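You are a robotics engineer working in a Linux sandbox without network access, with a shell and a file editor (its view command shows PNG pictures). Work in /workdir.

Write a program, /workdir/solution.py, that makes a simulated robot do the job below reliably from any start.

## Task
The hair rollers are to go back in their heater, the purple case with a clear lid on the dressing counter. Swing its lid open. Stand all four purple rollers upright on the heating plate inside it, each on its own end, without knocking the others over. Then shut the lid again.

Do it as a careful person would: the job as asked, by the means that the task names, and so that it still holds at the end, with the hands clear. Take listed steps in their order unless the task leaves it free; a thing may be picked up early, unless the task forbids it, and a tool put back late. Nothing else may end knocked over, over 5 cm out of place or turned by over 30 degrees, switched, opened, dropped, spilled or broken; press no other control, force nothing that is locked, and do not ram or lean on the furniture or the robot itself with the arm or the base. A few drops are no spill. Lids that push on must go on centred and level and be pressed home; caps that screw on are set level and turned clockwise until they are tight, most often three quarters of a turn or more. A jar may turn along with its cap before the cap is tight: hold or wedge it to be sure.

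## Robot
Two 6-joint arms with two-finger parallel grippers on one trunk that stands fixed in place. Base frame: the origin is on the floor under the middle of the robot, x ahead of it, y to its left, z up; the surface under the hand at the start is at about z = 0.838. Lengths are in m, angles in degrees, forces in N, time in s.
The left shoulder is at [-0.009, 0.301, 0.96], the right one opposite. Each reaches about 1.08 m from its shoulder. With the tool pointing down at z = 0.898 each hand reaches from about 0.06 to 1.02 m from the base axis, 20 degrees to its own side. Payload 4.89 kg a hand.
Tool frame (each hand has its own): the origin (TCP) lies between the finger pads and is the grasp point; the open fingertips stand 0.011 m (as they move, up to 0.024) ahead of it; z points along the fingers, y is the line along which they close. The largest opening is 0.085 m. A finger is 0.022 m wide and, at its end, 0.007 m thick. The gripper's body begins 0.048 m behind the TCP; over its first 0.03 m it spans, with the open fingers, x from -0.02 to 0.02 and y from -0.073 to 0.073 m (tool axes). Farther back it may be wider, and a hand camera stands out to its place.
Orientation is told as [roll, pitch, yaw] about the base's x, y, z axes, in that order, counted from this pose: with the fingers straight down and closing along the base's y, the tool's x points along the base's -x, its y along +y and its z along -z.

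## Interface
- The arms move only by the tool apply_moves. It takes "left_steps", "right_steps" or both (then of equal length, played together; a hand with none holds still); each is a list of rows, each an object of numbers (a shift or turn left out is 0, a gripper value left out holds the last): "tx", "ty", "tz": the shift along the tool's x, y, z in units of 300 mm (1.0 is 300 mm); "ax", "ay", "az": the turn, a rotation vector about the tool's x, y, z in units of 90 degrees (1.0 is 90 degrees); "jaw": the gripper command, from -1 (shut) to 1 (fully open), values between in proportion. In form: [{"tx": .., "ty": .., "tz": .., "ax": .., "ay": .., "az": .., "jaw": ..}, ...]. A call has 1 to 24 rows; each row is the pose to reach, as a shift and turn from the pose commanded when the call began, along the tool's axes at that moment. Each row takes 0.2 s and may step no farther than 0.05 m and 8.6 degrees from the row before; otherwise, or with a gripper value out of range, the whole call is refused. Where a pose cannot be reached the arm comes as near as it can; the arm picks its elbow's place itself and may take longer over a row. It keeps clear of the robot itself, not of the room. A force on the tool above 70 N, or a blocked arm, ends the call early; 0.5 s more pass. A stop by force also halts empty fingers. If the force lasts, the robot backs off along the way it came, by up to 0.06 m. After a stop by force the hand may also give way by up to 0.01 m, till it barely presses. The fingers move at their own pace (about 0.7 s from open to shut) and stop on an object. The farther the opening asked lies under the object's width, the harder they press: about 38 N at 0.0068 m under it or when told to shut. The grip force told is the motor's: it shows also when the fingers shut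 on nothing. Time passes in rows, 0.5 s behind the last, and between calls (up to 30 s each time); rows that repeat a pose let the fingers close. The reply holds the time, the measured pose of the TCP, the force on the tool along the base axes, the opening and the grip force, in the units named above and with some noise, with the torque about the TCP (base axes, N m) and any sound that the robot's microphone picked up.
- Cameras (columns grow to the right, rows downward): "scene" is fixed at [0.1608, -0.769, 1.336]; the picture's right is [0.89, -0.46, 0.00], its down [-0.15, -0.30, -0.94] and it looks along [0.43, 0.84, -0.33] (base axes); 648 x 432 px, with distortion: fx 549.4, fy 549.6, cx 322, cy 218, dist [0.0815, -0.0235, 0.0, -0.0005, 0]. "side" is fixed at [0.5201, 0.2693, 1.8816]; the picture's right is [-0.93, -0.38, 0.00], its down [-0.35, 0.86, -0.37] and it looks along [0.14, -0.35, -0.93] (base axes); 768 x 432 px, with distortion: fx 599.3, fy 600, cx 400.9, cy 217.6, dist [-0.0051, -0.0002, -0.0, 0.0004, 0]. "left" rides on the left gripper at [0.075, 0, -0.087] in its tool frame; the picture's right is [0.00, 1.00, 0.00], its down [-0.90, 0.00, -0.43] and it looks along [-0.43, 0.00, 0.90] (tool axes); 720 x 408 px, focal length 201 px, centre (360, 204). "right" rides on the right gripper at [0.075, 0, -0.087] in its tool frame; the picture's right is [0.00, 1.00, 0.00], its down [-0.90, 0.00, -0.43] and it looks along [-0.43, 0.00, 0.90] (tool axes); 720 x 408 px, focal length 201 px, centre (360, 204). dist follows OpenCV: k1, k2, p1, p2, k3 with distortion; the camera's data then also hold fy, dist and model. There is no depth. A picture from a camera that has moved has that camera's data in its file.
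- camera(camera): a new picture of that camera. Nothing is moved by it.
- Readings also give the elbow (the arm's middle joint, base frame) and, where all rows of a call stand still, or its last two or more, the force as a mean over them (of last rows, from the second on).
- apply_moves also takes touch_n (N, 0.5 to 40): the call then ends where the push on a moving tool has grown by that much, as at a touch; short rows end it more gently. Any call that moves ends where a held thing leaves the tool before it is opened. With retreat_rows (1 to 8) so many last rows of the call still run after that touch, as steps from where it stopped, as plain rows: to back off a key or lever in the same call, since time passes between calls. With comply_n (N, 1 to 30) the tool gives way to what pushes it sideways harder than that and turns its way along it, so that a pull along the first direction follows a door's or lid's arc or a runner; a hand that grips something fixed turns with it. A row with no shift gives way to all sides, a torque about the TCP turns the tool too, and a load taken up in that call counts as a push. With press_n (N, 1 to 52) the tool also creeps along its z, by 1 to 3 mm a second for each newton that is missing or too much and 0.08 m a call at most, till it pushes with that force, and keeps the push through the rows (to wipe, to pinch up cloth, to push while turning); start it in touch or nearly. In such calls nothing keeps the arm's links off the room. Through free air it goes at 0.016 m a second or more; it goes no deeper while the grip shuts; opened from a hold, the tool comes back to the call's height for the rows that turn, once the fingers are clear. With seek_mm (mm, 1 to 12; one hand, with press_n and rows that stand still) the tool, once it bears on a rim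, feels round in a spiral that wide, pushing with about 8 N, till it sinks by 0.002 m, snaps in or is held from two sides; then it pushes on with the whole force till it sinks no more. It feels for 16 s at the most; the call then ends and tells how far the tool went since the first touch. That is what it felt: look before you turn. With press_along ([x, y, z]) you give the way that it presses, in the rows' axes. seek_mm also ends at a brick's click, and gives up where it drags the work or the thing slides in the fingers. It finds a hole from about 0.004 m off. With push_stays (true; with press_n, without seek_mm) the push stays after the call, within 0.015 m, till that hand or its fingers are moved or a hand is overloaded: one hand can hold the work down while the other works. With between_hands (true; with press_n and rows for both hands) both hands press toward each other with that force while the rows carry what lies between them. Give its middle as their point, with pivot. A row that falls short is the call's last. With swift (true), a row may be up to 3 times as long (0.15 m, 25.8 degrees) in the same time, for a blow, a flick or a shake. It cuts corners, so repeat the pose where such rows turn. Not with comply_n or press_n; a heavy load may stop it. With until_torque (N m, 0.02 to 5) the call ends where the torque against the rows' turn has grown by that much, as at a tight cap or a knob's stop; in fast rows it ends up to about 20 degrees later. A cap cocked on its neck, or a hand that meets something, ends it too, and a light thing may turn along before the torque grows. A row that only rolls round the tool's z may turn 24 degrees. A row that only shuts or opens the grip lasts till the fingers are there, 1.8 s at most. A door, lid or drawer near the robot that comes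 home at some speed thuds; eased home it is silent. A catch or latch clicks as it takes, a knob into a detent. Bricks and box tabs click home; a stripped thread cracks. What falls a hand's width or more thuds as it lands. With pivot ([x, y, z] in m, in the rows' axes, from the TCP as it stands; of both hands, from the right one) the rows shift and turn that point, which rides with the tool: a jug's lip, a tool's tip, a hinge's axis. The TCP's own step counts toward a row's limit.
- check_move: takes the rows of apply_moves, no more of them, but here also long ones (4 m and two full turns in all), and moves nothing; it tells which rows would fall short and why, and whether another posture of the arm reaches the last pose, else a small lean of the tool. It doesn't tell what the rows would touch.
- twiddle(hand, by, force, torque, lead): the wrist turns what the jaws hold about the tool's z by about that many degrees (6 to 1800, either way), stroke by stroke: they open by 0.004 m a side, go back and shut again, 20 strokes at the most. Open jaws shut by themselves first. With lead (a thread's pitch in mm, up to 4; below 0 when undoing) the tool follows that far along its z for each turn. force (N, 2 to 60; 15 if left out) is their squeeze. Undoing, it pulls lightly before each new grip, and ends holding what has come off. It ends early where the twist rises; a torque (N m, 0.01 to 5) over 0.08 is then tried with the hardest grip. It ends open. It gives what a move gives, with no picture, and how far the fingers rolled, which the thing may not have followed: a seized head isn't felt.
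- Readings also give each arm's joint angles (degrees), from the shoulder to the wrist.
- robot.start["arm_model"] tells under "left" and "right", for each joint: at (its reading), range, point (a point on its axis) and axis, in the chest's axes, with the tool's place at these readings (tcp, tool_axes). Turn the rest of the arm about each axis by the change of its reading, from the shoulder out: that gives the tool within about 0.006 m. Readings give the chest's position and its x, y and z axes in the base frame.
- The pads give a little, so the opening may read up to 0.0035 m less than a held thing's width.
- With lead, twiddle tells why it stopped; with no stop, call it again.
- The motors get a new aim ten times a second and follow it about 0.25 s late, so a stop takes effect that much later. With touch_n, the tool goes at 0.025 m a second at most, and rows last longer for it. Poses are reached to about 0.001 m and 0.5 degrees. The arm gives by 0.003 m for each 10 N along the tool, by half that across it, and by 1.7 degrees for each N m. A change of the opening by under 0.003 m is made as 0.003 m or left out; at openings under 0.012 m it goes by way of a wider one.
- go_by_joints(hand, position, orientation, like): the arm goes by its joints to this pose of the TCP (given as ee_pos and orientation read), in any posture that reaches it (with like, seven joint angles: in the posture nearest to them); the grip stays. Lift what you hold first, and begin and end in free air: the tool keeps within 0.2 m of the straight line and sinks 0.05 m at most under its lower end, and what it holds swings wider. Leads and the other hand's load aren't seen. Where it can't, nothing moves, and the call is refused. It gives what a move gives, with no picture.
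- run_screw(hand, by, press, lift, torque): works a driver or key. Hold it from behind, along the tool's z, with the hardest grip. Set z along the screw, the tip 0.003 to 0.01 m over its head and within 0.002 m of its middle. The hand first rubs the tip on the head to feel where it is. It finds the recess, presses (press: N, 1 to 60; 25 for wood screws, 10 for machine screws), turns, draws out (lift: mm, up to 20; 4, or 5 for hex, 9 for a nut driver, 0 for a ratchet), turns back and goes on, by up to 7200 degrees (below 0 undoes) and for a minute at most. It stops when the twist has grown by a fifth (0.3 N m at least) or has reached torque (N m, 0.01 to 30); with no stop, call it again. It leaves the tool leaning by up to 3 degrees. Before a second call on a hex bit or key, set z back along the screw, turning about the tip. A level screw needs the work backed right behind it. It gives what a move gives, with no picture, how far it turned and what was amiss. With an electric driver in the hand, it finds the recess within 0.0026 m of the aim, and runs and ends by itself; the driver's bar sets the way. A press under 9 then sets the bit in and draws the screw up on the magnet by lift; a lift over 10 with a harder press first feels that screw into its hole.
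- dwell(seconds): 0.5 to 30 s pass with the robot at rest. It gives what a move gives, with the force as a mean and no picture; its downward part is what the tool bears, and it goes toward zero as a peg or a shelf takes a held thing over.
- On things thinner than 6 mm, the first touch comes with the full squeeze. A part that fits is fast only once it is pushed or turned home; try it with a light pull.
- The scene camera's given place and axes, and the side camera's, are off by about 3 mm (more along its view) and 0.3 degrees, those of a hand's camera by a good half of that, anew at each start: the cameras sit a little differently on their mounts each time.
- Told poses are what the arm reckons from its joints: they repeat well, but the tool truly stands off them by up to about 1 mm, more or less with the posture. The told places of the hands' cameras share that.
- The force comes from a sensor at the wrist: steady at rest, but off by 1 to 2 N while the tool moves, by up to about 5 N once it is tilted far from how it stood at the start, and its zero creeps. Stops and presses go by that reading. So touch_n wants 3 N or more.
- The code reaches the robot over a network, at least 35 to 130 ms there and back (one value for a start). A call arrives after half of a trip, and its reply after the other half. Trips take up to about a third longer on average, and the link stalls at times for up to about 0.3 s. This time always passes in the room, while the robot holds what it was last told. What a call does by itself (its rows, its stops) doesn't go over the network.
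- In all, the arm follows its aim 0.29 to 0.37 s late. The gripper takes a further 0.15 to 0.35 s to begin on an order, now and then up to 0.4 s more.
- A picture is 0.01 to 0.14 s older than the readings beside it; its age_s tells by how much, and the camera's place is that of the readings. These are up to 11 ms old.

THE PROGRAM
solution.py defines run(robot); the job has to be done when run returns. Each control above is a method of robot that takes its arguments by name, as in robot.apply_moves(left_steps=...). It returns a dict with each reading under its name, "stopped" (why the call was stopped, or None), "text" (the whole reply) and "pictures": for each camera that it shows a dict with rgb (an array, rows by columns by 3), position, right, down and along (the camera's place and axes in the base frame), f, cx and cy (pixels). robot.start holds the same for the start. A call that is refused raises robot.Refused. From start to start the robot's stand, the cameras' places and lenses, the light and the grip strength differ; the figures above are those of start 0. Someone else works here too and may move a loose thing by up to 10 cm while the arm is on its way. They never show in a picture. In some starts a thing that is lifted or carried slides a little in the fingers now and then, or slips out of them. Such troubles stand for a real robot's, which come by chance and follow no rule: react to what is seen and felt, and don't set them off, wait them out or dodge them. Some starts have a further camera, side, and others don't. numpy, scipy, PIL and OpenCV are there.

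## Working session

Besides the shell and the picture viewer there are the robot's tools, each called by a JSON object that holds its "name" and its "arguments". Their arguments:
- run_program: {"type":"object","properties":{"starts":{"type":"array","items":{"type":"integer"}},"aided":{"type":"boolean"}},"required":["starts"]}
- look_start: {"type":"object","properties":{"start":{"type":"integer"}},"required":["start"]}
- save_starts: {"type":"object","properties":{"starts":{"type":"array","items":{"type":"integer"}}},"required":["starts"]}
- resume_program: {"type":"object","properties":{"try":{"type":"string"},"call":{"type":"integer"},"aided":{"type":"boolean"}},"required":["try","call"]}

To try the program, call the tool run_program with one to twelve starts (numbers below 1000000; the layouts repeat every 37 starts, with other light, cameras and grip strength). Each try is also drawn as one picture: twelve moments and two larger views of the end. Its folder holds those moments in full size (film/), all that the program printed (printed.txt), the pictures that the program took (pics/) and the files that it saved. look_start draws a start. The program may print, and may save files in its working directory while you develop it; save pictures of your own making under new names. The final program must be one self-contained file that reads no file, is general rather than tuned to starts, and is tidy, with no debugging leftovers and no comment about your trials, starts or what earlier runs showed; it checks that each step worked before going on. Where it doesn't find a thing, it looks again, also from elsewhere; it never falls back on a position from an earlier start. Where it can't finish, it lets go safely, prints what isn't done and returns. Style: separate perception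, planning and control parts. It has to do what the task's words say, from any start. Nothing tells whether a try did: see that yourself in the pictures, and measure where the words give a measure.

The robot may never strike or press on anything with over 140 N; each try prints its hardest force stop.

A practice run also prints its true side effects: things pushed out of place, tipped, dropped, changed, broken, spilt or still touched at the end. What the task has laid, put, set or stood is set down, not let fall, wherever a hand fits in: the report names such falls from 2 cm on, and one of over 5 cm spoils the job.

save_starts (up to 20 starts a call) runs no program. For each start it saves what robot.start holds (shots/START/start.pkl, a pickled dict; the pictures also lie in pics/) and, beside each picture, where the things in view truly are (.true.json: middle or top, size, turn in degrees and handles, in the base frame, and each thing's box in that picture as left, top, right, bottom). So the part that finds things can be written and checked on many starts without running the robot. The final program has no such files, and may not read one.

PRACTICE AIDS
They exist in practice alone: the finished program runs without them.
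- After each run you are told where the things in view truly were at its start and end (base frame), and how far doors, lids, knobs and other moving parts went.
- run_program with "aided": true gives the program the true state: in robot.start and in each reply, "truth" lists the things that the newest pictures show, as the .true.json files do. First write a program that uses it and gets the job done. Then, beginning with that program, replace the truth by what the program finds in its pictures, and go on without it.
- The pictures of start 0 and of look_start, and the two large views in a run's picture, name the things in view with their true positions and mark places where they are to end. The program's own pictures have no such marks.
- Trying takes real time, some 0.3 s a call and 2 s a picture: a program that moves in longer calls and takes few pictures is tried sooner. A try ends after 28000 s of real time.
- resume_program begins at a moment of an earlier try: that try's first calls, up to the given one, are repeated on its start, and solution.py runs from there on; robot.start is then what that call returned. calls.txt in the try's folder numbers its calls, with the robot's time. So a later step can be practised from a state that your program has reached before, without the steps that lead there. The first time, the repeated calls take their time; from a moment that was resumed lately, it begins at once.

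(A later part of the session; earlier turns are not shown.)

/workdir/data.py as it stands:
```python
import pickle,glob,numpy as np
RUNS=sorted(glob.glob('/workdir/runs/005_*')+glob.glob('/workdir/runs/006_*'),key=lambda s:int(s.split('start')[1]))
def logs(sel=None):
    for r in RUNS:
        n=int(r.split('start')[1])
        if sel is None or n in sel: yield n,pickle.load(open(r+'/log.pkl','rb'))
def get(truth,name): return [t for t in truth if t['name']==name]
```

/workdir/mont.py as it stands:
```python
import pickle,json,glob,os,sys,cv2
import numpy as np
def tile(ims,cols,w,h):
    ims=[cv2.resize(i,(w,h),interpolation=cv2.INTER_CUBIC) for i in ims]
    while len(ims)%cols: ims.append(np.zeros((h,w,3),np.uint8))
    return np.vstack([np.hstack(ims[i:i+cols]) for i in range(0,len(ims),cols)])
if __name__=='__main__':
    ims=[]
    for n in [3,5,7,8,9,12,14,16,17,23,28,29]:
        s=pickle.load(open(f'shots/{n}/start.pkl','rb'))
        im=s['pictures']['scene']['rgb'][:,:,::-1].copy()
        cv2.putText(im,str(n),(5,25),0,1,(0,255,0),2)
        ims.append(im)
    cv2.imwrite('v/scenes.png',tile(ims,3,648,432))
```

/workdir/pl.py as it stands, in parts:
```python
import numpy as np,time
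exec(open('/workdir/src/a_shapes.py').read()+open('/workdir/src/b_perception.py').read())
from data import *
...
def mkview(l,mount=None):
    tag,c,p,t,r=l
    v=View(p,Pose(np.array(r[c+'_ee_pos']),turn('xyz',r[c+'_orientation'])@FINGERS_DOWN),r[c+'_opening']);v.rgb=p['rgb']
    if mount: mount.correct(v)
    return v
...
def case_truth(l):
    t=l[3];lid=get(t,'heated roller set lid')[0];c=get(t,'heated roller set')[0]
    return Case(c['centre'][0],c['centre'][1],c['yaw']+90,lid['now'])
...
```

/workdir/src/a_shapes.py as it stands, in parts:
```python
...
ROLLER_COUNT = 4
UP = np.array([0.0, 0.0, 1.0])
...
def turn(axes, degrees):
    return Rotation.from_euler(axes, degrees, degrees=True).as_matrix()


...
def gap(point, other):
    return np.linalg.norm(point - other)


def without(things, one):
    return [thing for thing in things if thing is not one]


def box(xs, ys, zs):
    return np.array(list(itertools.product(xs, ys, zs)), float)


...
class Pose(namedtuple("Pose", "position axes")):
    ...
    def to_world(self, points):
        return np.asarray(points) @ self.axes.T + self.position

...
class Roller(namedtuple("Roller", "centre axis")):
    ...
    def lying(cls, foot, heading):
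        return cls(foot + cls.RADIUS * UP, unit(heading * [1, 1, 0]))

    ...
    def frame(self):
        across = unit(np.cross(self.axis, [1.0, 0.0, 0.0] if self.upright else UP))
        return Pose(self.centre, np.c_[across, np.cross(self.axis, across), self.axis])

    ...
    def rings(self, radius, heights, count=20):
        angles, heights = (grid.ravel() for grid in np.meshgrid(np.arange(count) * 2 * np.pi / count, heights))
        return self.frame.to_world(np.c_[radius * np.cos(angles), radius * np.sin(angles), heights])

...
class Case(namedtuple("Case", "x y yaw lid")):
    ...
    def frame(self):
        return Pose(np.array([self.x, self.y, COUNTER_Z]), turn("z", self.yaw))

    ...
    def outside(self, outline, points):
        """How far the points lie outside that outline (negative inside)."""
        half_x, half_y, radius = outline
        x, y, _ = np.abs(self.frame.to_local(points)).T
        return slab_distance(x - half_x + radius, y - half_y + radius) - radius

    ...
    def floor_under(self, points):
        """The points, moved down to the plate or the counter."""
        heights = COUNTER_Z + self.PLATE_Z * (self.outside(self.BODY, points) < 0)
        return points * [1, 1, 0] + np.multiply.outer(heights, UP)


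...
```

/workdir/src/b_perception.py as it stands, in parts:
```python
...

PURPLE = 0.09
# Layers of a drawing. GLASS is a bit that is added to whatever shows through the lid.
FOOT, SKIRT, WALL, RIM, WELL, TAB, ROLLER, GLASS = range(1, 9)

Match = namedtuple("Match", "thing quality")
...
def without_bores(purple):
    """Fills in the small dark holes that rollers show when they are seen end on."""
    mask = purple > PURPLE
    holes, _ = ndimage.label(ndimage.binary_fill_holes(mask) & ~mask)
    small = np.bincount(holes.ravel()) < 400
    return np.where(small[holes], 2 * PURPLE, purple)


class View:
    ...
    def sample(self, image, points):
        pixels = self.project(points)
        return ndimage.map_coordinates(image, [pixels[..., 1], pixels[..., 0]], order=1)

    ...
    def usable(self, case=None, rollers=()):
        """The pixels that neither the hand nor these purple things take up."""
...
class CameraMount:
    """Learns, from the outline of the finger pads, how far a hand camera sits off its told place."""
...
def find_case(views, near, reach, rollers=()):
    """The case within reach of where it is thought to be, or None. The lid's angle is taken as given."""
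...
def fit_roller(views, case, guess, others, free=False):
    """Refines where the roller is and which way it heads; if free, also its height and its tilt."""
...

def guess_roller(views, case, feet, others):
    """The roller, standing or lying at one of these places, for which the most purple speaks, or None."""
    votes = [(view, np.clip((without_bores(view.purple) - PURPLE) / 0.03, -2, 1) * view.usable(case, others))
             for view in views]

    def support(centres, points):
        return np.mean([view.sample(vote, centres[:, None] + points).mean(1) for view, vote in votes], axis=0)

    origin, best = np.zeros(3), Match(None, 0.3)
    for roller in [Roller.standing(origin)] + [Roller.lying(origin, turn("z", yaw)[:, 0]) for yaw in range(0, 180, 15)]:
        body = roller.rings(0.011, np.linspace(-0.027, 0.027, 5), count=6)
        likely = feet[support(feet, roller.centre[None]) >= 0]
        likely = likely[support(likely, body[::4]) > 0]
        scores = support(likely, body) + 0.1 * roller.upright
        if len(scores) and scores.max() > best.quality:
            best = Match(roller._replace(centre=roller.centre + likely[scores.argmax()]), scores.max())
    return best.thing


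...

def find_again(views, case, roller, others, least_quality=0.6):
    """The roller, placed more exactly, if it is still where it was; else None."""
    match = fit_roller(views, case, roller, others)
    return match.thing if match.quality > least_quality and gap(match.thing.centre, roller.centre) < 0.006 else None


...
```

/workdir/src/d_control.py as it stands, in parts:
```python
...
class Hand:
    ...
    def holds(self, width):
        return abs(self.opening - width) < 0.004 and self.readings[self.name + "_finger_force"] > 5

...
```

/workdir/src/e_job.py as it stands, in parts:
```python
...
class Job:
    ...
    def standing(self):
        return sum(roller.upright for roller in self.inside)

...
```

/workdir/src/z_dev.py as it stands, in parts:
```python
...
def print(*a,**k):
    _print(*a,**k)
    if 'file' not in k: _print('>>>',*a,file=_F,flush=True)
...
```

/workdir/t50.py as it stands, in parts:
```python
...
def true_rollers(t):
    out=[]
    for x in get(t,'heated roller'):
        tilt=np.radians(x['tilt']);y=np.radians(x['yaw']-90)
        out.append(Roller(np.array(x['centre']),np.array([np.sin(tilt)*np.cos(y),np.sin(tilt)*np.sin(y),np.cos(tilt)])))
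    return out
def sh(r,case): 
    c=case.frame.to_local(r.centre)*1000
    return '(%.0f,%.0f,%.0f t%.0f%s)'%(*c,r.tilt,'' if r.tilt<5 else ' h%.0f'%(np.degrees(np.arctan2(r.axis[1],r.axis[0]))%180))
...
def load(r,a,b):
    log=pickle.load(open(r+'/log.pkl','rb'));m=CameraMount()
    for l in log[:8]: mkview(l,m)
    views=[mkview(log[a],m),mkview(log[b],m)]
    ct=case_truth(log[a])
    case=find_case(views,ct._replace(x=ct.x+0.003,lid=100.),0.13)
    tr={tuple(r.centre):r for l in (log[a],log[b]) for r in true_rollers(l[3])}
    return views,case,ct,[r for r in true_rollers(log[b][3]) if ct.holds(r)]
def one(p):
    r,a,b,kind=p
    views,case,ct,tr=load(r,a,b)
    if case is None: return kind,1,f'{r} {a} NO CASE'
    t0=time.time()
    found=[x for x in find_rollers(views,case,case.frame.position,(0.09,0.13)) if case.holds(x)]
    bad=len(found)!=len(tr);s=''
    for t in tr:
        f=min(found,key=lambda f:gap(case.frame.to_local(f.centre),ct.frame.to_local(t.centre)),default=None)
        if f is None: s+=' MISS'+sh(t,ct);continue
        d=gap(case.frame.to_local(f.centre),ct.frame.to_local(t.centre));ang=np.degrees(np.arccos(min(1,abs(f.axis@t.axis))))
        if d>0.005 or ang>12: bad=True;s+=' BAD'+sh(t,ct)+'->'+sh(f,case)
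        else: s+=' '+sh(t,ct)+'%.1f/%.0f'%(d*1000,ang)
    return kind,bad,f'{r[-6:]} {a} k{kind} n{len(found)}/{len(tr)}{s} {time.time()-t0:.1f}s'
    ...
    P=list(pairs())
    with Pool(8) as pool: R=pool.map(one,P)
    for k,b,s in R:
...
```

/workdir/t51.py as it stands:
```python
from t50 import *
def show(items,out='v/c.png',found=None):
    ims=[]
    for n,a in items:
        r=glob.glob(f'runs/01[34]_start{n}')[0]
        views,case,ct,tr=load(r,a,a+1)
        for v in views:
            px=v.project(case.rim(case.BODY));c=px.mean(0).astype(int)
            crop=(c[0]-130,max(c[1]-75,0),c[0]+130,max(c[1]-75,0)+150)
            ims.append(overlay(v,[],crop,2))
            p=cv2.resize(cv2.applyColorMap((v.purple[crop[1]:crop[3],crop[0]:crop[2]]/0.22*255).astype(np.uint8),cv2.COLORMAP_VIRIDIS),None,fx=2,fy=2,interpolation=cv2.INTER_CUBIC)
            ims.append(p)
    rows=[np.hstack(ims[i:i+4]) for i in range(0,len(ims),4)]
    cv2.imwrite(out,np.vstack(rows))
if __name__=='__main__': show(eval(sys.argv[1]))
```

```bash
cd /workdir && cp -r src src_v2a && python3 - <<'EOF'
s=open('src/b_perception.py').read()
a=s.index('def guess_roller(');b=s.index('def find_again(')
new='''def top_contrast(views, feet):
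    """How clearly a light ring shows around a dark bore where the tops of rollers on these feet would be."""
    model, contrasts = Roller.standing(np.zeros(3)), []
    for view in views:
        ring, bore = (view.sample(view.grey, feet[:, None] + model.rings(radius, [Roller.LENGTH / 2], count=12))
                      for radius in (0.012, 0.004))
        contrasts.append((np.percentile(ring, 20, axis=1) - bore.mean(1)) / (ring.mean(1) + 1))
    return np.maximum(contrasts, 0).mean(0)


def guess_roller(views, case, feet, others):
    """The roller at one of these places for which the most purple speaks, or None. A standing one shows its top."""
    votes = [(view, np.clip((without_bores(view.purple) - PURPLE) / 0.03, -2, 1) * view.usable(case, others))
             for view in views]

    def support(centres, points):
        return np.mean([view.sample(vote, centres[:, None] + points).mean(1) for view, vote in votes], axis=0)

    origin, best = np.zeros(3), Match(None, 0.3)
    for roller in [Roller.standing(origin)] + [Roller.lying(origin, turn("z", yaw)[:, 0]) for yaw in range(0, 180, 15)]:
        body = roller.rings(0.011, np.linspace(-0.027, 0.027, 5), count=6)
        likely = feet[support(feet, roller.centre[None]) >= 0]
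        likely = likely[support(likely, body[::4]) > 0]
        scores = support(likely, body)
        if roller.upright:
            contrast = top_contrast(views, likely)
            scores = (scores + contrast) * (contrast > 0.15) * (scores > 0.2)
        if len(scores) and scores.max() > best.quality:
            best = Match(roller._replace(centre=roller.centre + likely[scores.argmax()]), scores.max())
    return best.thing


def settle_roller(views, case, guess, others):
    """The roller near the guess: at rest as that is, unless a leaning pose explains the pictures clearly better."""
    resting = fit_roller(views, case, guess, others)
    free = fit_roller(views, case, resting.thing, others, free=True)
    differs = abs(free.thing.tilt - guess.tilt) > 12 or abs(free.thing.centre[2] - guess.centre[2]) > 0.006
    return free if differs and 1 - free.quality < 0.7 * (1 - resting.quality) else resting


def find_rollers(views, case, middle, half_sizes, known=()):
    """The rollers, besides the known ones, whose middles lie in that rectangle."""
    places = box(*(at + np.arange(-half, half, 0.004) for at, half in zip(middle, half_sizes)), [0.0])
    places = places[(case.outside(case.BODY, places) > 0.01) | (case.outside(case.WELL, places) < -0.01)]
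    candidates, found = [], []
    for _ in range(ROLLER_COUNT + 2):
        guess = guess_roller(views, case, case.floor_under(places), [*known, *candidates])
        if guess is None:
            break
        candidates.append(fit_roller(views, case, guess, [*known, *candidates]).thing)
    for index, candidate in enumerate(candidates):
        match = settle_roller(views, case, candidate, [*known, *without(candidates, candidate)])
        candidates[index] = match.thing
        if match.quality > 0.7:
            found.append(match.thing)
    return found


'''
open('src/b_perception.py','w').write(s[:a]+new+s[b:])
t=open('t50.py').read()
t=t.replace("with Pool(8)","with Pool(2)").replace("if d>0.005 or ang>12:","if (d>0.007 or ang>12) and not(10<t.tilt<80 and d<0.007):")
open('t50.py','w').write(t)
EOF
OMP_NUM_THREADS=1 OPENBLAS_NUM_THREADS=1 timeout 550 python3 t50.py
```

```text
601300 48 k2 n4/4 (-43,-13,50 t90 h84)5.9/1 (26,-16,50 t90 h151)3.5/1 (-22,59,50 t90 h136)4.5/0 BAD(-12,-87,49 t90 h163)->(-19,-87,50 t90 h164) 0.7s
601301 27 k0 n3/3 (33,-68,67 t0)1.8/0 BAD(-6,-65,50 t90 h105)->(-9,-66,58 t77 h113) (23,-7,50 t90 h118)2.3/1 0.5s
601301 29 k1 n3/3 (33,-68,67 t0)2.0/0 BAD(-6,-65,50 t90 h105)->(-10,-65,60 t78 h112) (23,-7,50 t90 h118)2.6/1 0.6s
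601302 21 k0 n3/3 BAD(25,-62,67 t0)->(25,-64,75 t8 h132) (25,22,67 t0)1.2/0 (-3,-75,50 t90 h134)3.5/1 0.5s
601302 32 k0 n4/4 BAD(25,-62,67 t0)->(26,-64,74 t8 h136) (39,12,67 t0)1.0/0 (-3,-75,50 t90 h134)3.0/1 (11,87,50 t90 h162)1.8/1 0.7s
601302 36 k2 n4/4 BAD(25,-62,67 t0)->(21,-63,72 t15 h12) (39,12,67 t0)1.2/0 (-3,-75,50 t90 h134)2.9/0 (11,87,50 t90 h162)2.6/1 0.7s
601303 33 k0 n3/3 BAD(-11,34,50 t90 h105)->(-22,64,50 t90 h115) BAD(26,26,67 t0)->(14,22,70 t33 h20) BAD(-22,86,49 t90 h21)->(-22,64,50 t90 h115) 0.5s
601303 35 k1 n3/3 BAD(-11,34,50 t90 h105)->(-17,58,50 t90 h106) BAD(26,26,67 t0)->(10,21,71 t40 h18) (-22,86,49 t90 h21)1.4/1 0.5s
601303 37 k2 n1/3 BAD(-11,34,50 t90 h105)->(17,23,64 t29 h22) BAD(26,26,67 t0)->(17,23,64 t29 h22) BAD(-22,86,49 t90 h21)->(17,23,64 t29 h22) 0.5s
601303 44 k0 n3/4 BAD(7,33,50 t90 h43)->(-9,40,50 t90 h18) BAD(-28,41,50 t90 h43)->(-13,38,50 t90 h97) (47,18,67 t0)4.0/0 BAD(-22,87,49 t90 h19)->(-9,40,50 t90 h18) 0.7s
601303 46 k1 n1/4 BAD(7,33,50 t90 h43)->(42,18,67 t0) BAD(-28,41,50 t90 h43)->(42,18,67 t0) (47,18,67 t0)4.6/0 BAD(-22,87,49 t90 h19)->(42,18,67 t0) 0.6s
601303 48 k2 n3/4 BAD(7,33,50 t90 h43)->(-6,40,50 t90 h15) BAD(-28,41,50 t90 h43)->(-11,39,50 t90 h95) (47,18,67 t0)1.5/0 BAD(-22,87,49 t90 h19)->(-11,39,50 t90 h95) 0.7s
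601305 32 k0 n2/4 BAD(-47,33,49 t90 h89)->(26,18,67 t0) BAD(-7,52,50 t90 h68)->(26,18,67 t0) (28,18,67 t0)1.7/0 (23,-63,67 t0)2.0/0 0.5s
601306 46 k1 n4/4 (22,-53,49 t90 h171)3.1/0 (24,-1,50 t90 h68)0.2/2 (-5,-87,49 t90 h5)2.7/3 BAD(-34,-39,50 t90 h81)->(-38,-39,57 t86 h80) 0.8s
601306 48 k2 n3/4 BAD(22,-53,49 t90 h171)->(23,-73,50 t90 h38) (24,-1,50 t90 h68)1.2/2 BAD(-5,-87,49 t90 h5)->(23,-73,50 t90 h38) BAD(-34,-39,50 t90 h81)->(-28,-50,67 t0) 1.0s
601307 29 k1 n3/3 (19,-75,67 t0)2.1/0 BAD(27,-37,49 t90 h165)->(37,-40,50 t90 h165) (27,7,49 t90 h153)3.1/1 0.5s
601307 40 k1 n4/4 (19,-75,67 t0)2.2/0 (-47,6,50 t90 h89)0.8/0 BAD(27,-37,49 t90 h165)->(37,-40,50 t90 h165) (25,-1,50 t90 h154)3.7/0 0.7s
601307 42 k2 n2/4 (19,-75,67 t0)1.2/0 (-47,6,50 t90 h89)0.5/1 BAD(27,-37,49 t90 h165)->(18,-76,67 t0) BAD(25,-1,50 t90 h154)->(-47,6,50 t90 h90) 0.5s
0 6 bad of 28
1 6 bad of 25
2 6 bad of 25
```

```bash
cd /workdir && python3 t51.py '[(601303,33),(601303,44),(601305,32),(601307,40)]'
```

```text
(no output)
```

View /workdir/v/c.png

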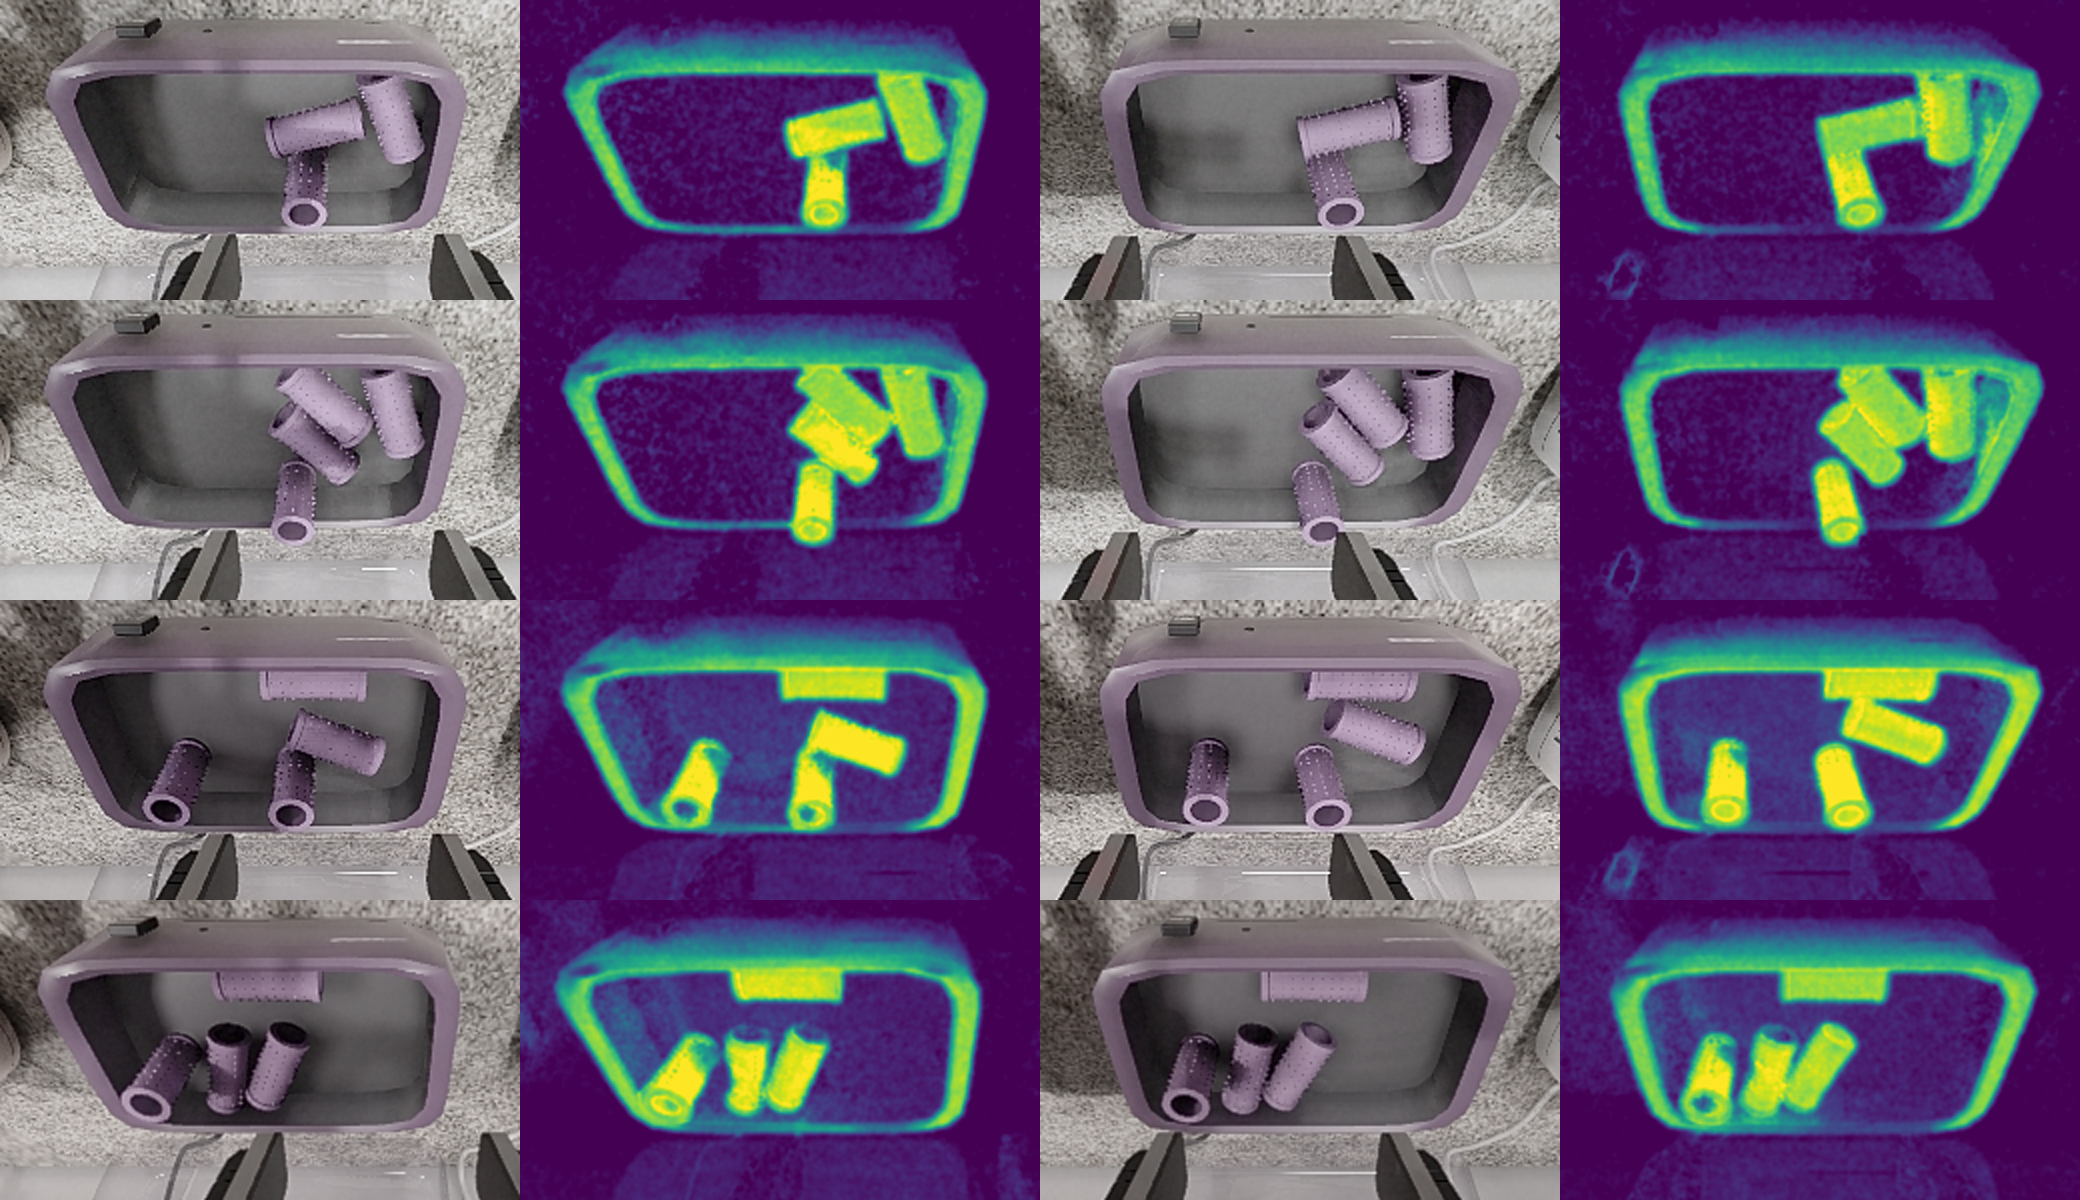

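```bash
cd /workdir && python3 - <<'EOF'
s=open('src/b_perception.py').read()
s=s.replace('''            scores = (scores + contrast) * (contrast > 0.15) * (scores > 0.2)
''','''            scores = (scores + 2 * contrast) * (contrast > 0.15) * (scores > 0.2)
        else:
            around = roller.frame.to_world(np.vstack([box((-0.02, 0.02), [0], (-0.024, 0, 0.024)),
                                                      box((-0.008, 0, 0.008), [0], (-0.039, 0.039))]))
            scores -= HALO * (support(likely, around) + 1)
''')
s=s.replace('''    resting = fit_roller(views, case, guess, others)
    free =''','''    resting = fit_roller(views, case, guess, others)
    if guess.upright and top_contrast(views, case.floor_under(resting.thing.centre[None])) > 0.25:
        return resting
    free =''')
s=s.replace('''        candidates.append(fit_roller(views, case, guess, [*known, *candidates]).thing)''','''        candidates.append(guess if guess.upright and FIRST<2 or FIRST<1 else fit_roller(views, case, guess, [*known, *candidates]).thing)''')
s=s.replace("PURPLE = 0.09\n","PURPLE = 0.09\nimport os;HALO=float(os.environ.get('HALO',0));FIRST=int(os.environ.get('FIRST',1))\n")
open('src/b_perception.py','w').write(s)
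EOF
export OMP_NUM_THREADS=1 OPENBLAS_NUM_THREADS=1
for h in 0 0.3; do for f in 0 1; do echo HALO $h FIRST $f; HALO=$h FIRST=$f timeout 550 python3 t50.py | cut -c1-13 | tr '\n' ';'; echo; done; done
```

```text
HALO 0 FIRST 0
601300 48 k2 ;601301 27 k0 ;601301 29 k1 ;601303 11 k0 ;601303 22 k0 ;601303 33 k0 ;601303 35 k1 ;601303 37 k2 ;601303 46 k1 ;601303 48 k2 ;601304 40 k1 ;601305 32 k0 ;601306 44 k0 ;601306 46 k1 ;601306 48 k2 ;601307 29 k1 ;601307 40 k1 ;601307 42 k2 ;600407 50 k0 ;0 7 bad of 28;1 7 bad of 25;2 5 bad of 25;
HALO 0 FIRST 1
601300 37 k2 ;601300 48 k2 ;601301 27 k0 ;601301 29 k1 ;601303 11 k0 ;601303 22 k0 ;601303 33 k0 ;601303 37 k2 ;601303 44 k0 ;601303 46 k1 ;601303 48 k2 ;601304 40 k1 ;601305 32 k0 ;601306 46 k1 ;601306 48 k2 ;601307 29 k1 ;601307 40 k1 ;601307 42 k2 ;600407 50 k0 ;0 7 bad of 28;1 6 bad of 25;2 6 bad of 25;
HALO 0.3 FIRST 0
601300 33 k0 ;601300 37 k2 ;601300 48 k2 ;601301 27 k0 ;601303 11 k0 ;601303 22 k0 ;601303 44 k0 ;601303 46 k1 ;601303 48 k2 ;601304 29 k1 ;601304 40 k1 ;601305 32 k0 ;601305 34 k1 ;601305 36 k2 ;601306 44 k0 ;601306 46 k1 ;601306 48 k2 ;601307 29 k1 ;601307 40 k1 ;601307 42 k2 ;600407 50 k0 ;0 8 bad of 28;1 7 bad of 25;2 6 bad of 25;
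HALO 0.3 FIRST 1
601300 33 k0 ;601300 35 k1 ;601300 37 k2 ;601300 48 k2 ;601301 27 k0 ;601301 29 k1 ;601303 11 k0 ;601303 22 k0 ;601303 44 k0 ;601303 46 k1 ;601303 48 k2 ;601304 29 k1 ;601304 40 k1 ;601304 42 k2 ;601305 32 k0 ;601305 36 k2 ;601306 44 k0 ;601306 46 k1 ;601306 48 k2 ;601307 29 k1 ;601307 40 k1 ;601307 42 k2 ;600407 50 k0 ;0 8 bad of 28;1 8 bad of 25;2 7 bad of 25;
```

```bash
cd /workdir && export OMP_NUM_THREADS=1 OPENBLAS_NUM_THREADS=1; HALO=0 FIRST=1 timeout 550 python3 t50.py; cat > t53.py <<'EOF'
from t50 import *
import t50,pl
n,a=int(sys.argv[1]),int(sys.argv[2])
views,case,ct,tr=load(glob.glob(f'runs/01[34]_start{n}')[0],a,a+1)
print('true',[sh(t,ct) for t in tr])
g=pl.__dict__
f0,g0=g['fit_roller'],g['guess_roller']
def f(v,c,gu,o,free=False):
    m=f0(v,c,gu,o,free);print('  fit',free,sh(gu,c),'->',sh(m.thing,c),round(m.quality,2),'top',top_contrast(v,c.floor_under(m.thing.centre[None])));return m
def gg(v,c,feet,o):
    r=g0(v,c,feet,o);print('guess',r and sh(r,c),r and top_contrast(v,c.floor_under(r.centre[None])));return r
g['fit_roller'],g['guess_roller']=f,gg
print([sh(x,case) for x in find_rollers(views,case,case.frame.position,(0.09,0.13))])
EOF
python3 t53.py 601303 11; python3 t53.py 600407 50;python3 t53.py 601305 32
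```

```text
601300 37 k2 n3/3 BAD(-43,-13,50 t90 h84)->(-52,-6,58 t33 h10) (-23,50,50 t90 h144)0.2/0 (14,-42,50 t90 h152)1.9/0 0.5s
601300 48 k2 n4/4 (-43,-13,50 t90 h84)5.9/1 (26,-16,50 t90 h151)3.5/1 (-22,59,50 t90 h136)4.5/0 BAD(-12,-87,49 t90 h163)->(-19,-87,50 t90 h164) 0.8s
601301 27 k0 n3/3 (33,-68,67 t0)0.7/0 BAD(-6,-65,50 t90 h105)->(-9,-66,58 t77 h113) (23,-7,50 t90 h118)2.3/1 0.5s
601301 29 k1 n3/3 (33,-68,67 t0)2.2/0 BAD(-6,-65,50 t90 h105)->(-9,-65,59 t79 h111) (23,-7,50 t90 h118)2.6/1 0.5s
601303 11 k0 n2/1 BAD(-22,86,49 t90 h21)->(-16,88,48 t4) 0.3s
601303 22 k0 n2/2 (23,24,67 t0)0.3/0 BAD(-22,86,49 t90 h21)->(-31,82,67 t0) 0.2s
601303 33 k0 n4/3 BAD(-11,34,50 t90 h105)->(17,22,50 t90 h15) (26,26,67 t0)1.1/0 BAD(-22,86,49 t90 h21)->(-22,64,50 t90 h115) 0.7s
601303 37 k2 n2/3 BAD(-11,34,50 t90 h105)->(-13,44,50 t90 h105) BAD(26,26,67 t0)->(-13,44,50 t90 h105) (-22,86,49 t90 h21)1.1/0 0.5s
601303 44 k0 n3/4 BAD(7,33,50 t90 h43)->(-8,40,50 t90 h19) BAD(-28,41,50 t90 h43)->(-13,38,50 t90 h97) (47,18,67 t0)4.0/0 BAD(-22,87,49 t90 h19)->(-8,40,50 t90 h19) 0.7s
601303 46 k1 n4/4 BAD(7,33,50 t90 h43)->(-4,49,47 t32 h153) BAD(-28,41,50 t90 h43)->(-33,28,50 t90 h158) (47,18,67 t0)4.4/0 (-22,87,49 t90 h19)6.4/7 0.7s
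601303 48 k2 n1/4 BAD(7,33,50 t90 h43)->(45,18,67 t0) BAD(-28,41,50 t90 h43)->(45,18,67 t0) (47,18,67 t0)1.4/0 BAD(-22,87,49 t90 h19)->(45,18,67 t0) 0.7s
601304 40 k1 n3/3 (23,-64,67 t0)2.5/0 (15,10,50 t90 h38)1.8/0 BAD(-15,42,49 t90 h8)->(-15,40,51 t35 h5) 0.4s
601305 32 k0 n5/4 (-47,33,49 t90 h89)1.2/0 BAD(-7,52,50 t90 h68)->(-4,47,61 t70 h85) (28,18,67 t0)0.6/0 (23,-63,67 t0)2.0/0 0.7s
601306 46 k1 n4/4 (22,-53,49 t90 h171)3.1/0 (24,-1,50 t90 h68)0.2/2 (-5,-87,49 t90 h5)2.7/3 BAD(-34,-39,50 t90 h81)->(-38,-39,57 t86 h80) 0.8s
601306 48 k2 n5/4 (22,-53,49 t90 h171)3.4/2 (24,-1,50 t90 h68)1.2/1 (-5,-87,49 t90 h5)3.1/1 BAD(-34,-39,50 t90 h81)->(-41,-36,70 t41 h56) 0.9s
601307 29 k1 n3/3 (19,-75,67 t0)2.1/0 BAD(27,-37,49 t90 h165)->(36,-40,50 t90 h165) (27,7,49 t90 h153)3.1/1 0.5s
601307 40 k1 n4/4 (19,-75,67 t0)2.1/0 (-47,6,50 t90 h89)0.9/0 BAD(27,-37,49 t90 h165)->(37,-40,50 t90 h165) (25,-1,50 t90 h154)3.7/1 0.7s
601307 42 k2 n2/4 (19,-75,67 t0)1.2/0 (-47,6,50 t90 h89)0.4/1 BAD(27,-37,49 t90 h165)->(18,-75,67 t0) BAD(25,-1,50 t90 h154)->(-47,6,50 t90 h90) 0.7s
600407 50 k0 n5/4 (-24,-22,67 t0)1.2/0 (23,-65,67 t0)1.2/0 (29,14,67 t0)0.3/0 (-8,87,50 t90 h16)1.8/0 0.6s
0 7 bad of 28
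1 6 bad of 25
2 6 bad of 25
true ['(-22,86,49 t90 h21)']
guess (-15,98,67 t0) [0.17]
guess (-43,93,50 t90 h120) [0.]
  fit False (-43,93,50 t90 h120) -> (-36,98,50 t90 h104) 0.73 top [0.02]
guess None None
  fit False (-15,98,67 t0) -> (-28,86,67 t0) 0.7 top [0.]
  fit True (-28,86,67 t0) -> (-16,88,48 t4) 0.85 top [0.]
  fit False (-36,98,50 t90 h104) -> (-33,95,50 t90 h88) 0.72 top [0.]
  fit True (-33,95,50 t90 h88) -> (-32,94,51 t89 h74) 0.76 top [0.]
['(-16,88,48 t4)', '(-33,95,50 t90 h88)']
true ['(-24,-22,67 t0)', '(23,-65,67 t0)', '(29,14,67 t0)', '(-8,87,50 t90 h16)']
guess (-26,-23,67 t0) [0.69]
guess (23,-66,67 t0) [0.68]
guess (30,15,67 t0) [0.61]
guess (-20,98,67 t0) [0.18]
guess (-4,86,50 t90 h15) [0.07]
  fit False (-4,86,50 t90 h15) -> (-6,88,50 t90 h16) 0.98 top [0.]
guess None None
  fit False (-26,-23,67 t0) -> (-23,-22,67 t0) 0.95 top [0.72]
  fit False (23,-66,67 t0) -> (24,-65,67 t0) 0.94 top [0.65]
  fit False (30,15,67 t0) -> (29,14,67 t0) 0.97 top [0.68]
  fit False (-20,98,67 t0) -> (-26,94,67 t0) 0.76 top [0.]
  fit True (-26,94,67 t0) -> (-22,97,71 t15 h114) 0.85 top [0.09]
  fit False (-6,88,50 t90 h16) -> (-6,88,50 t90 h16) 0.99 top [0.]
  fit True (-6,88,50 t90 h16) -> (-6,88,50 t90 h16) 0.99 top [0.]
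['(-23,-22,67 t0)', '(24,-65,67 t0)', '(29,14,67 t0)', '(-22,97,71 t15 h114)', '(-6,88,50 t90 h16)']
true ['(-47,33,49 t90 h89)', '(-7,52,50 t90 h68)', '(28,18,67 t0)', '(23,-63,67 t0)']
guess (26,18,67 t0) [0.63]
guess (22,-62,67 t0) [0.59]
guess (-18,30,67 t0) [0.22]
guess (-42,30,50 t90 h90) [0.]
  fit False (-42,30,50 t90 h90) -> (-47,33,50 t90 h89) 0.79 top [0.]
guess (10,54,50 t90 h90) [0.01]
  fit False (10,54,50 t90 h90) -> (7,51,50 t90 h97) 0.75 top [0.]
guess None None
  fit False (26,18,67 t0) -> (27,18,67 t0) 0.97 top [0.65]
  fit False (22,-62,67 t0) -> (25,-64,67 t0) 0.91 top [0.67]
  fit False (-18,30,67 t0) -> (-25,32,67 t0) 0.81 top [0.]
  fit True (-25,32,67 t0) -> (-24,32,74 t23 h175) 0.9 top [0.]
  fit False (-47,33,50 t90 h89) -> (-46,33,50 t90 h89) 0.99 top [0.]
  fit True (-46,33,50 t90 h89) -> (-47,33,51 t89 h88) 0.99 top [0.]
  fit False (7,51,50 t90 h97) -> (5,49,50 t90 h82) 0.75 top [0.]
  fit True (5,49,50 t90 h82) -> (-4,47,61 t70 h85) 0.83 top [0.]
['(27,18,67 t0)', '(25,-64,67 t0)', '(-24,32,74 t23 h175)', '(-46,33,50 t90 h89)', '(-4,47,61 t70 h85)']
```

```bash
cd /workdir && cat > t54.py <<'EOF'
# regression over all logged pairs (case surveys with lid open, counter searches)
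from t50 import *
import pl
def run(r):
    log=pickle.load(open(r+'/log.pkl','rb'));m=CameraMount();out=[]
    for l in log[:8]: mkview(l,m)
    i=0
    while i<len(log)-1:
        a,b=log[i],log[i+1];i+=1
        if a[0]!=b[0] or a[1]!=log[0][1] or b[1]!=a[1] or not a[3]: continue
        kind='counter' if ('around' in a[0] or (a[0]=='' and '6014' in r)) else 'case' if a[0].endswith('survey_case') else None
        if kind is None: continue
        if abs(a[4][a[1]+'_opening']-0.06)>0.003: continue
        i+=1
        try: ct=case_truth(a)
        except Exception: continue
        if ct.lid<85: continue
        views=[mkview(a,m),mkview(b,m)];tr=list({tuple(np.round(x.centre,2)):x for l in(a,b) for x in true_rollers(l[3])}.values())
        tops=[];g=pl.__dict__;g0=g['guess_roller']
        def gg(v,c,feet,o):
            x=g0(v,c,feet,o)
            if x and x.upright: tops.append(float(top_contrast(v,c.floor_under(x.centre[None]))[0]))
            return x
        g['guess_roller']=gg
        if kind=='case':
            case=find_case(views,ct._replace(x=ct.x+0.003,lid=100.),0.13)
            if case is None: g['guess_roller']=g0;out.append((kind,1,f'{r} {i} NO CASE',[],[]));continue
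            tr=[t for t in tr if ct.holds(t)];found=[x for x in find_rollers(views,case,case.frame.position,(0.09,0.13)) if case.holds(x)]
        else:
            case=ct;mid=(views[0].tool.position+views[1].tool.position)/2-[0.04,0,0]
            known=[t for t in tr if ct.holds(t)]
            found=[x for x in find_rollers(views,case,mid,(0.19,0.3),known) if not case.holds(x)]
            tr=[t for t in tr if not ct.holds(t) and (abs(t.centre-mid)[:2]<[0.185,0.295]).all()]
            found=[t for t in found if (abs(t.centre-mid)[:2]<[0.185,0.295]).all()]
        g['guess_roller']=g0
        bad=len(found)!=len(tr);s='';E=[]
        for t in tr:
            f=min(found,key=lambda f:gap(f.centre,t.centre),default=None)
            if f is None: s+=' MISS'+sh(t,ct);continue
            d=gap(f.centre,t.centre);ang=np.degrees(np.arccos(min(1,abs(f.axis@t.axis))))
            if d>0.007 or ang>12 or f.upright!=(t.tilt<2): bad=True;s+=' BAD'+sh(t,ct)+'->'+sh(f,case)
            else: E.append(d)
        out.append((kind,bad,f'{r[5:]} {i-2} {kind} n{len(found)}/{len(tr)}{s}',tops if not bad else [],E))
    return out
if __name__=='__main__':
    runs=sorted(glob.glob('runs/00[89]_*')+glob.glob('runs/01[0-3]_*')+glob.glob('runs/014_start6014*')+glob.glob('runs/01[5-9]_*/'))
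    runs=[r.rstrip('/') for r in runs if glob.glob(r+'/log.pkl')]
    with Pool(2) as p: R=sum(p.map(run,runs),[])
    for x in R:
        if x[1]: print(x[2])
    for k in('case','counter'):
        Q=[x for x in R if x[0]==k];T=sum((x[3] for x in Q),[]);E=sum((x[4] for x in Q),[])
        print(k,sum(x[1] for x in Q),'bad of',len(Q),'tops',np.percentile(T,[0,1,5,50]),'err',1000*np.percentile(E,[50,95,100]))
EOF
export OMP_NUM_THREADS=1 OPENBLAS_NUM_THREADS=1; time timeout 570 python3 t54.py
```

```text
011_start600400 12 case n1/1 BAD(34,-74,68 t45 h4)->(33,-75,65 t59 h159)
011_start600400 16 case n1/1 BAD(34,-74,68 t45 h4)->(33,-74,64 t55 h161)
013_start600407 50 case n5/4
014_start601400 13 counter n0/2 MISS(-339,145,32 t0) MISS(-337,45,32 t0)
014_start601400 20 counter n3/4 BAD(-480,-151,15 t90 h15)->(-360,-24,15 t90 h147)
014_start601400 22 counter n0/2 MISS(-339,145,32 t0) MISS(-337,45,32 t0)
014_start601400 24 counter n3/4 BAD(-480,-151,15 t90 h15)->(-360,-24,15 t90 h147)
014_start601400 31 counter n1/2 BAD(-338,45,32 t0)->(-309,56,15 t90 h88)
014_start601400 33 counter n3/4 BAD(-480,-151,15 t90 h15)->(-360,-24,15 t90 h147)
014_start601400 38 counter n3/4 BAD(-480,-151,15 t90 h15)->(-360,-24,15 t90 h147)
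014_start601401 13 counter n1/3 BAD(-340,145,32 t0)->(-95,-76,15 t90 h98) BAD(-338,45,32 t0)->(-95,-76,15 t90 h98)
014_start601401 20 counter n3/4 BAD(-260,-5,15 t90 h176)->(-264,-7,31 t85 h176) BAD(-260,-11,15 t90 h176)->(-264,-7,31 t85 h176)
014_start601401 22 counter n2/4 BAD(-340,145,32 t0)->(-260,-11,15 t90 h176) BAD(-338,45,32 t0)->(-260,-11,15 t90 h176)
014_start601401 31 counter n3/4 BAD(-352,52,32 t0)->(-299,111,15 t90 h47)
case 3 bad of 139 tops [0.48 0.5  0.53 0.68] err [1.22 2.4  3.37]
counter 11 bad of 150 tops [0.18 0.6  0.63 0.74] err [0.88 2.11 3.24]
real	1m34.561s
user	2m30.891s
sys	0m6.267s
```

```bash
cd /workdir && python3 - <<'EOF'
s=open('src/b_perception.py').read()
a=s.index('''        else:
            around =''');b=s.index("        if len(scores) and")
s=s[:a]+s[b:]
s=s.replace("(contrast > 0.15)","(contrast > 0.3)").replace("[None])) > 0.25","[None])) > 0.3")
s=s.replace("1 - free.quality < 0.7 *","1 - free.quality < HALO *")
open('src/b_perception.py','w').write(s)
EOF
export OMP_NUM_THREADS=1 OPENBLAS_NUM_THREADS=1
for h in 0.7 0.45; do for f in 0 1; do echo RATIO $h FIRST $f; HALO=$h FIRST=$f timeout 550 python3 t50.py | cut -c1-13 | tr '\n' ';'; echo; done; done;  HALO=0.45 FIRST=0 timeout 550 python3 t50.py
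```

```text
RATIO 0.7 FIRST 0
601300 48 k2 ;601301 27 k0 ;601301 29 k1 ;601302 36 k2 ;601303 33 k0 ;601303 35 k1 ;601303 37 k2 ;601303 46 k1 ;601303 48 k2 ;601305 32 k0 ;601306 46 k1 ;601306 48 k2 ;601307 29 k1 ;601307 40 k1 ;601307 42 k2 ;0 3 bad of 28;1 6 bad of 25;2 6 bad of 25;
RATIO 0.7 FIRST 1
601300 48 k2 ;601301 27 k0 ;601301 29 k1 ;601302 36 k2 ;601303 33 k0 ;601303 37 k2 ;601303 44 k0 ;601303 46 k1 ;601303 48 k2 ;601305 32 k0 ;601306 44 k0 ;601306 46 k1 ;601306 48 k2 ;601307 29 k1 ;601307 40 k1 ;601307 42 k2 ;0 5 bad of 28;1 5 bad of 25;2 6 bad of 25;
RATIO 0.45 FIRST 0
601300 48 k2 ;601302 36 k2 ;601303 33 k0 ;601303 35 k1 ;601303 37 k2 ;601303 46 k1 ;601303 48 k2 ;601305 32 k0 ;601306 24 k1 ;601306 35 k1 ;601306 46 k1 ;601306 48 k2 ;601307 29 k1 ;601307 40 k1 ;601307 42 k2 ;0 2 bad of 28;1 7 bad of 25;2 6 bad of 25;
RATIO 0.45 FIRST 1
601300 48 k2 ;601302 36 k2 ;601303 33 k0 ;601303 37 k2 ;601303 44 k0 ;601303 46 k1 ;601303 48 k2 ;601305 32 k0 ;601306 35 k1 ;601306 44 k0 ;601306 46 k1 ;601306 48 k2 ;601307 29 k1 ;601307 40 k1 ;601307 42 k2 ;0 4 bad of 28;1 5 bad of 25;2 6 bad of 25;
601300 48 k2 n4/4 (-43,-13,50 t90 h84)5.8/1 (26,-16,50 t90 h151)3.6/1 (-22,59,50 t90 h136)4.3/0 BAD(-12,-87,49 t90 h163)->(-19,-87,50 t90 h164) 0.6s
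601302 36 k2 n3/4 (25,-62,67 t0)1.0/0 BAD(39,12,67 t0)->(25,-63,67 t0) (-3,-75,50 t90 h134)4.0/0 (11,87,50 t90 h162)2.7/1 0.5s
601303 33 k0 n4/3 BAD(-11,34,50 t90 h105)->(-21,60,50 t90 h116) (26,26,67 t0)1.2/0 BAD(-22,86,49 t90 h21)->(-17,106,50 t90 h151) 0.5s
601303 35 k1 n4/3 (-11,34,50 t90 h105)0.7/0 (26,26,67 t0)0.7/0 BAD(-22,86,49 t90 h21)->(-26,91,50 t90 h46) 0.5s
601303 37 k2 n1/3 BAD(-11,34,50 t90 h105)->(-13,42,50 t90 h105) BAD(26,26,67 t0)->(-13,42,50 t90 h105) BAD(-22,86,49 t90 h21)->(-13,42,50 t90 h105) 0.4s
601303 46 k1 n3/4 (7,33,50 t90 h43)4.9/0 BAD(-28,41,50 t90 h43)->(2,33,50 t90 h43) (47,18,67 t0)4.3/0 (-22,87,49 t90 h19)6.5/2 0.5s
601303 48 k2 n0/4 MISS(7,33,50 t90 h43) MISS(-28,41,50 t90 h43) MISS(47,18,67 t0) MISS(-22,87,49 t90 h19) 0.5s
601305 32 k0 n2/4 BAD(-47,33,49 t90 h89)->(27,18,67 t0) BAD(-7,52,50 t90 h68)->(27,18,67 t0) (28,18,67 t0)1.4/0 (23,-63,67 t0)2.0/0 0.3s
601306 24 k1 n2/2 BAD(19,-93,70 t34 h106)->(27,-102,50 t90 h149) (-38,-26,49 t90 h74)1.2/0 0.3s
601306 35 k1 n3/3 (23,-43,50 t90 h161)3.2/1 BAD(19,-93,70 t34 h106)->(28,-101,50 t90 h149) (-24,-25,49 t90 h77)1.7/1 0.4s
601306 46 k1 n4/4 (22,-53,49 t90 h171)2.6/0 (24,-1,50 t90 h68)0.7/2 (-5,-87,49 t90 h5)1.9/2 BAD(-34,-39,50 t90 h81)->(-37,-39,57 t85 h80) 0.6s
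601306 48 k2 n4/4 (22,-53,49 t90 h171)4.2/3 (24,-1,50 t90 h68)1.1/1 (-5,-87,49 t90 h5)1.7/0 BAD(-34,-39,50 t90 h81)->(-40,-40,58 t87 h80) 0.6s
601307 29 k1 n3/3 (19,-75,67 t0)2.0/0 BAD(27,-37,49 t90 h165)->(36,-40,50 t90 h165) (27,7,49 t90 h153)3.4/1 0.4s
601307 40 k1 n4/4 (19,-75,67 t0)2.1/0 (-47,6,50 t90 h89)0.9/1 BAD(27,-37,49 t90 h165)->(37,-40,50 t90 h165) (25,-1,50 t90 h154)3.3/1 0.5s
601307 42 k2 n2/4 (19,-75,67 t0)1.1/0 (-47,6,50 t90 h89)0.3/1 BAD(27,-37,49 t90 h165)->(18,-75,67 t0) BAD(25,-1,50 t90 h154)->(-47,6,50 t90 h90) 0.5s
0 2 bad of 28
1 7 bad of 25
2 6 bad of 25
```

```bash
cd /workdir && export OMP_NUM_THREADS=1 OPENBLAS_NUM_THREADS=1 HALO=0.6 FIRST=0; python3 t53.py 601305 32; python3 t53.py 601303 33;  python3 t53.py 601307 29
```

```text
true ['(-47,33,49 t90 h89)', '(-7,52,50 t90 h68)', '(28,18,67 t0)', '(23,-63,67 t0)']
guess (26,18,67 t0) [0.63]
guess (22,-62,67 t0) [0.59]
guess (-14,38,50 t90 h30) [0.]
guess None None
  fit False (26,18,67 t0) -> (27,18,67 t0) 0.92 top [0.65]
  fit False (22,-62,67 t0) -> (25,-64,67 t0) 0.91 top [0.67]
  fit False (-14,38,50 t90 h30) -> (-20,39,50 t90 h35) 0.27 top [0.]
  fit True (-20,39,50 t90 h35) -> (-31,36,68 t79 h41) 0.29 top [0.]
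['(27,18,67 t0)', '(25,-64,67 t0)']
true ['(-11,34,50 t90 h105)', '(26,26,67 t0)', '(-22,86,49 t90 h21)']
guess (26,26,67 t0) [0.53]
guess (-19,62,50 t90 h105) [0.]
guess (-15,98,50 t90 h165) [0.13]
guess (14,18,50 t90 h15) [0.]
guess None None
  fit False (26,26,67 t0) -> (27,26,67 t0) 0.99 top [0.46]
  fit False (-19,62,50 t90 h105) -> (-21,60,50 t90 h116) 0.83 top [0.]
  fit True (-21,60,50 t90 h116) -> (-21,61,49 t76 h125) 0.85 top [0.]
  fit False (-15,98,50 t90 h165) -> (-17,106,50 t90 h151) 0.74 top [0.]
  fit True (-17,106,50 t90 h151) -> (-14,106,55 t64 h157) 0.83 top [0.]
  fit False (14,18,50 t90 h15) -> (17,21,50 t90 h16) 0.97 top [0.]
  fit True (17,21,50 t90 h16) -> (15,22,54 t87 h17) 0.97 top [0.]
['(27,26,67 t0)', '(-21,60,50 t90 h116)', '(-17,106,50 t90 h151)', '(17,21,50 t90 h16)']
true ['(19,-75,67 t0)', '(27,-37,49 t90 h165)', '(27,7,49 t90 h153)']
guess (17,-74,67 t0) [0.77]
guess (34,2,50 t90 h150) [0.]
guess (38,-42,50 t90 h165) [0.]
guess None None
  fit False (17,-74,67 t0) -> (19,-77,67 t0) 0.88 top [0.68]
  fit False (34,2,50 t90 h150) -> (30,5,50 t90 h154) 0.9 top [0.03]
  fit True (30,5,50 t90 h154) -> (28,5,52 t87 h155) 0.91 top [0.]
  fit False (38,-42,50 t90 h165) -> (36,-40,50 t90 h165) 0.86 top [0.]
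  fit True (36,-40,50 t90 h165) -> (35,-40,52 t82 h164) 0.88 top [0.]
['(19,-77,67 t0)', '(30,5,50 t90 h154)', '(36,-40,50 t90 h165)']
```

```bash
cd /workdir && cp src/b_perception.py /tmp/b_keep.py && python3 - <<'EOF'
s=open('src/b_perception.py').read()
s=s.replace('''        if len(scores) and''','''        elif len(likely):
            spine = roller.frame.to_world(box((-0.008, 0, 0.008), [0], np.linspace(-0.024, 0.024, 13)))
            for view in views:
                g = view.sample(view.grey, likely[:, None] + spine + 0.008 * UP).reshape(-1, 3, 13)
                scores -= STREAK * (g.std(2) / (g.mean(2) + 5)).mean(1)
        if len(scores) and''')
s=s.replace("FIRST=int","STREAK=float(os.environ.get('STREAK',0));FIRST=int")
open('src/b_perception.py','w').write(s)
EOF
export OMP_NUM_THREADS=1 OPENBLAS_NUM_THREADS=1 HALO=0.6 FIRST=0
for h in 0 0.4 0.8; do echo STREAK $h; STREAK=$h timeout 550 python3 t50.py | cut -c1-13 | tr '\n' ';'; echo; done
```

```text
STREAK 0
601300 48 k2 ;601302 36 k2 ;601303 33 k0 ;601303 35 k1 ;601303 37 k2 ;601303 46 k1 ;601303 48 k2 ;601305 32 k0 ;601306 46 k1 ;601306 48 k2 ;601307 29 k1 ;601307 40 k1 ;601307 42 k2 ;0 2 bad of 28;1 5 bad of 25;2 6 bad of 25;
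STREAK 0.4
601300 48 k2 ;601302 36 k2 ;601303 48 k2 ;601305 32 k0 ;601306 46 k1 ;601306 48 k2 ;601307 29 k1 ;601307 40 k1 ;0 1 bad of 28;1 3 bad of 25;2 4 bad of 25;
STREAK 0.8
601300 44 k0 ;601300 48 k2 ;601302 36 k2 ;601303 48 k2 ;601305 32 k0 ;601305 36 k2 ;601306 46 k1 ;601306 48 k2 ;601307 29 k1 ;601307 40 k1 ;601307 42 k2 ;0 2 bad of 28;1 3 bad of 25;2 6 bad of 25;
```

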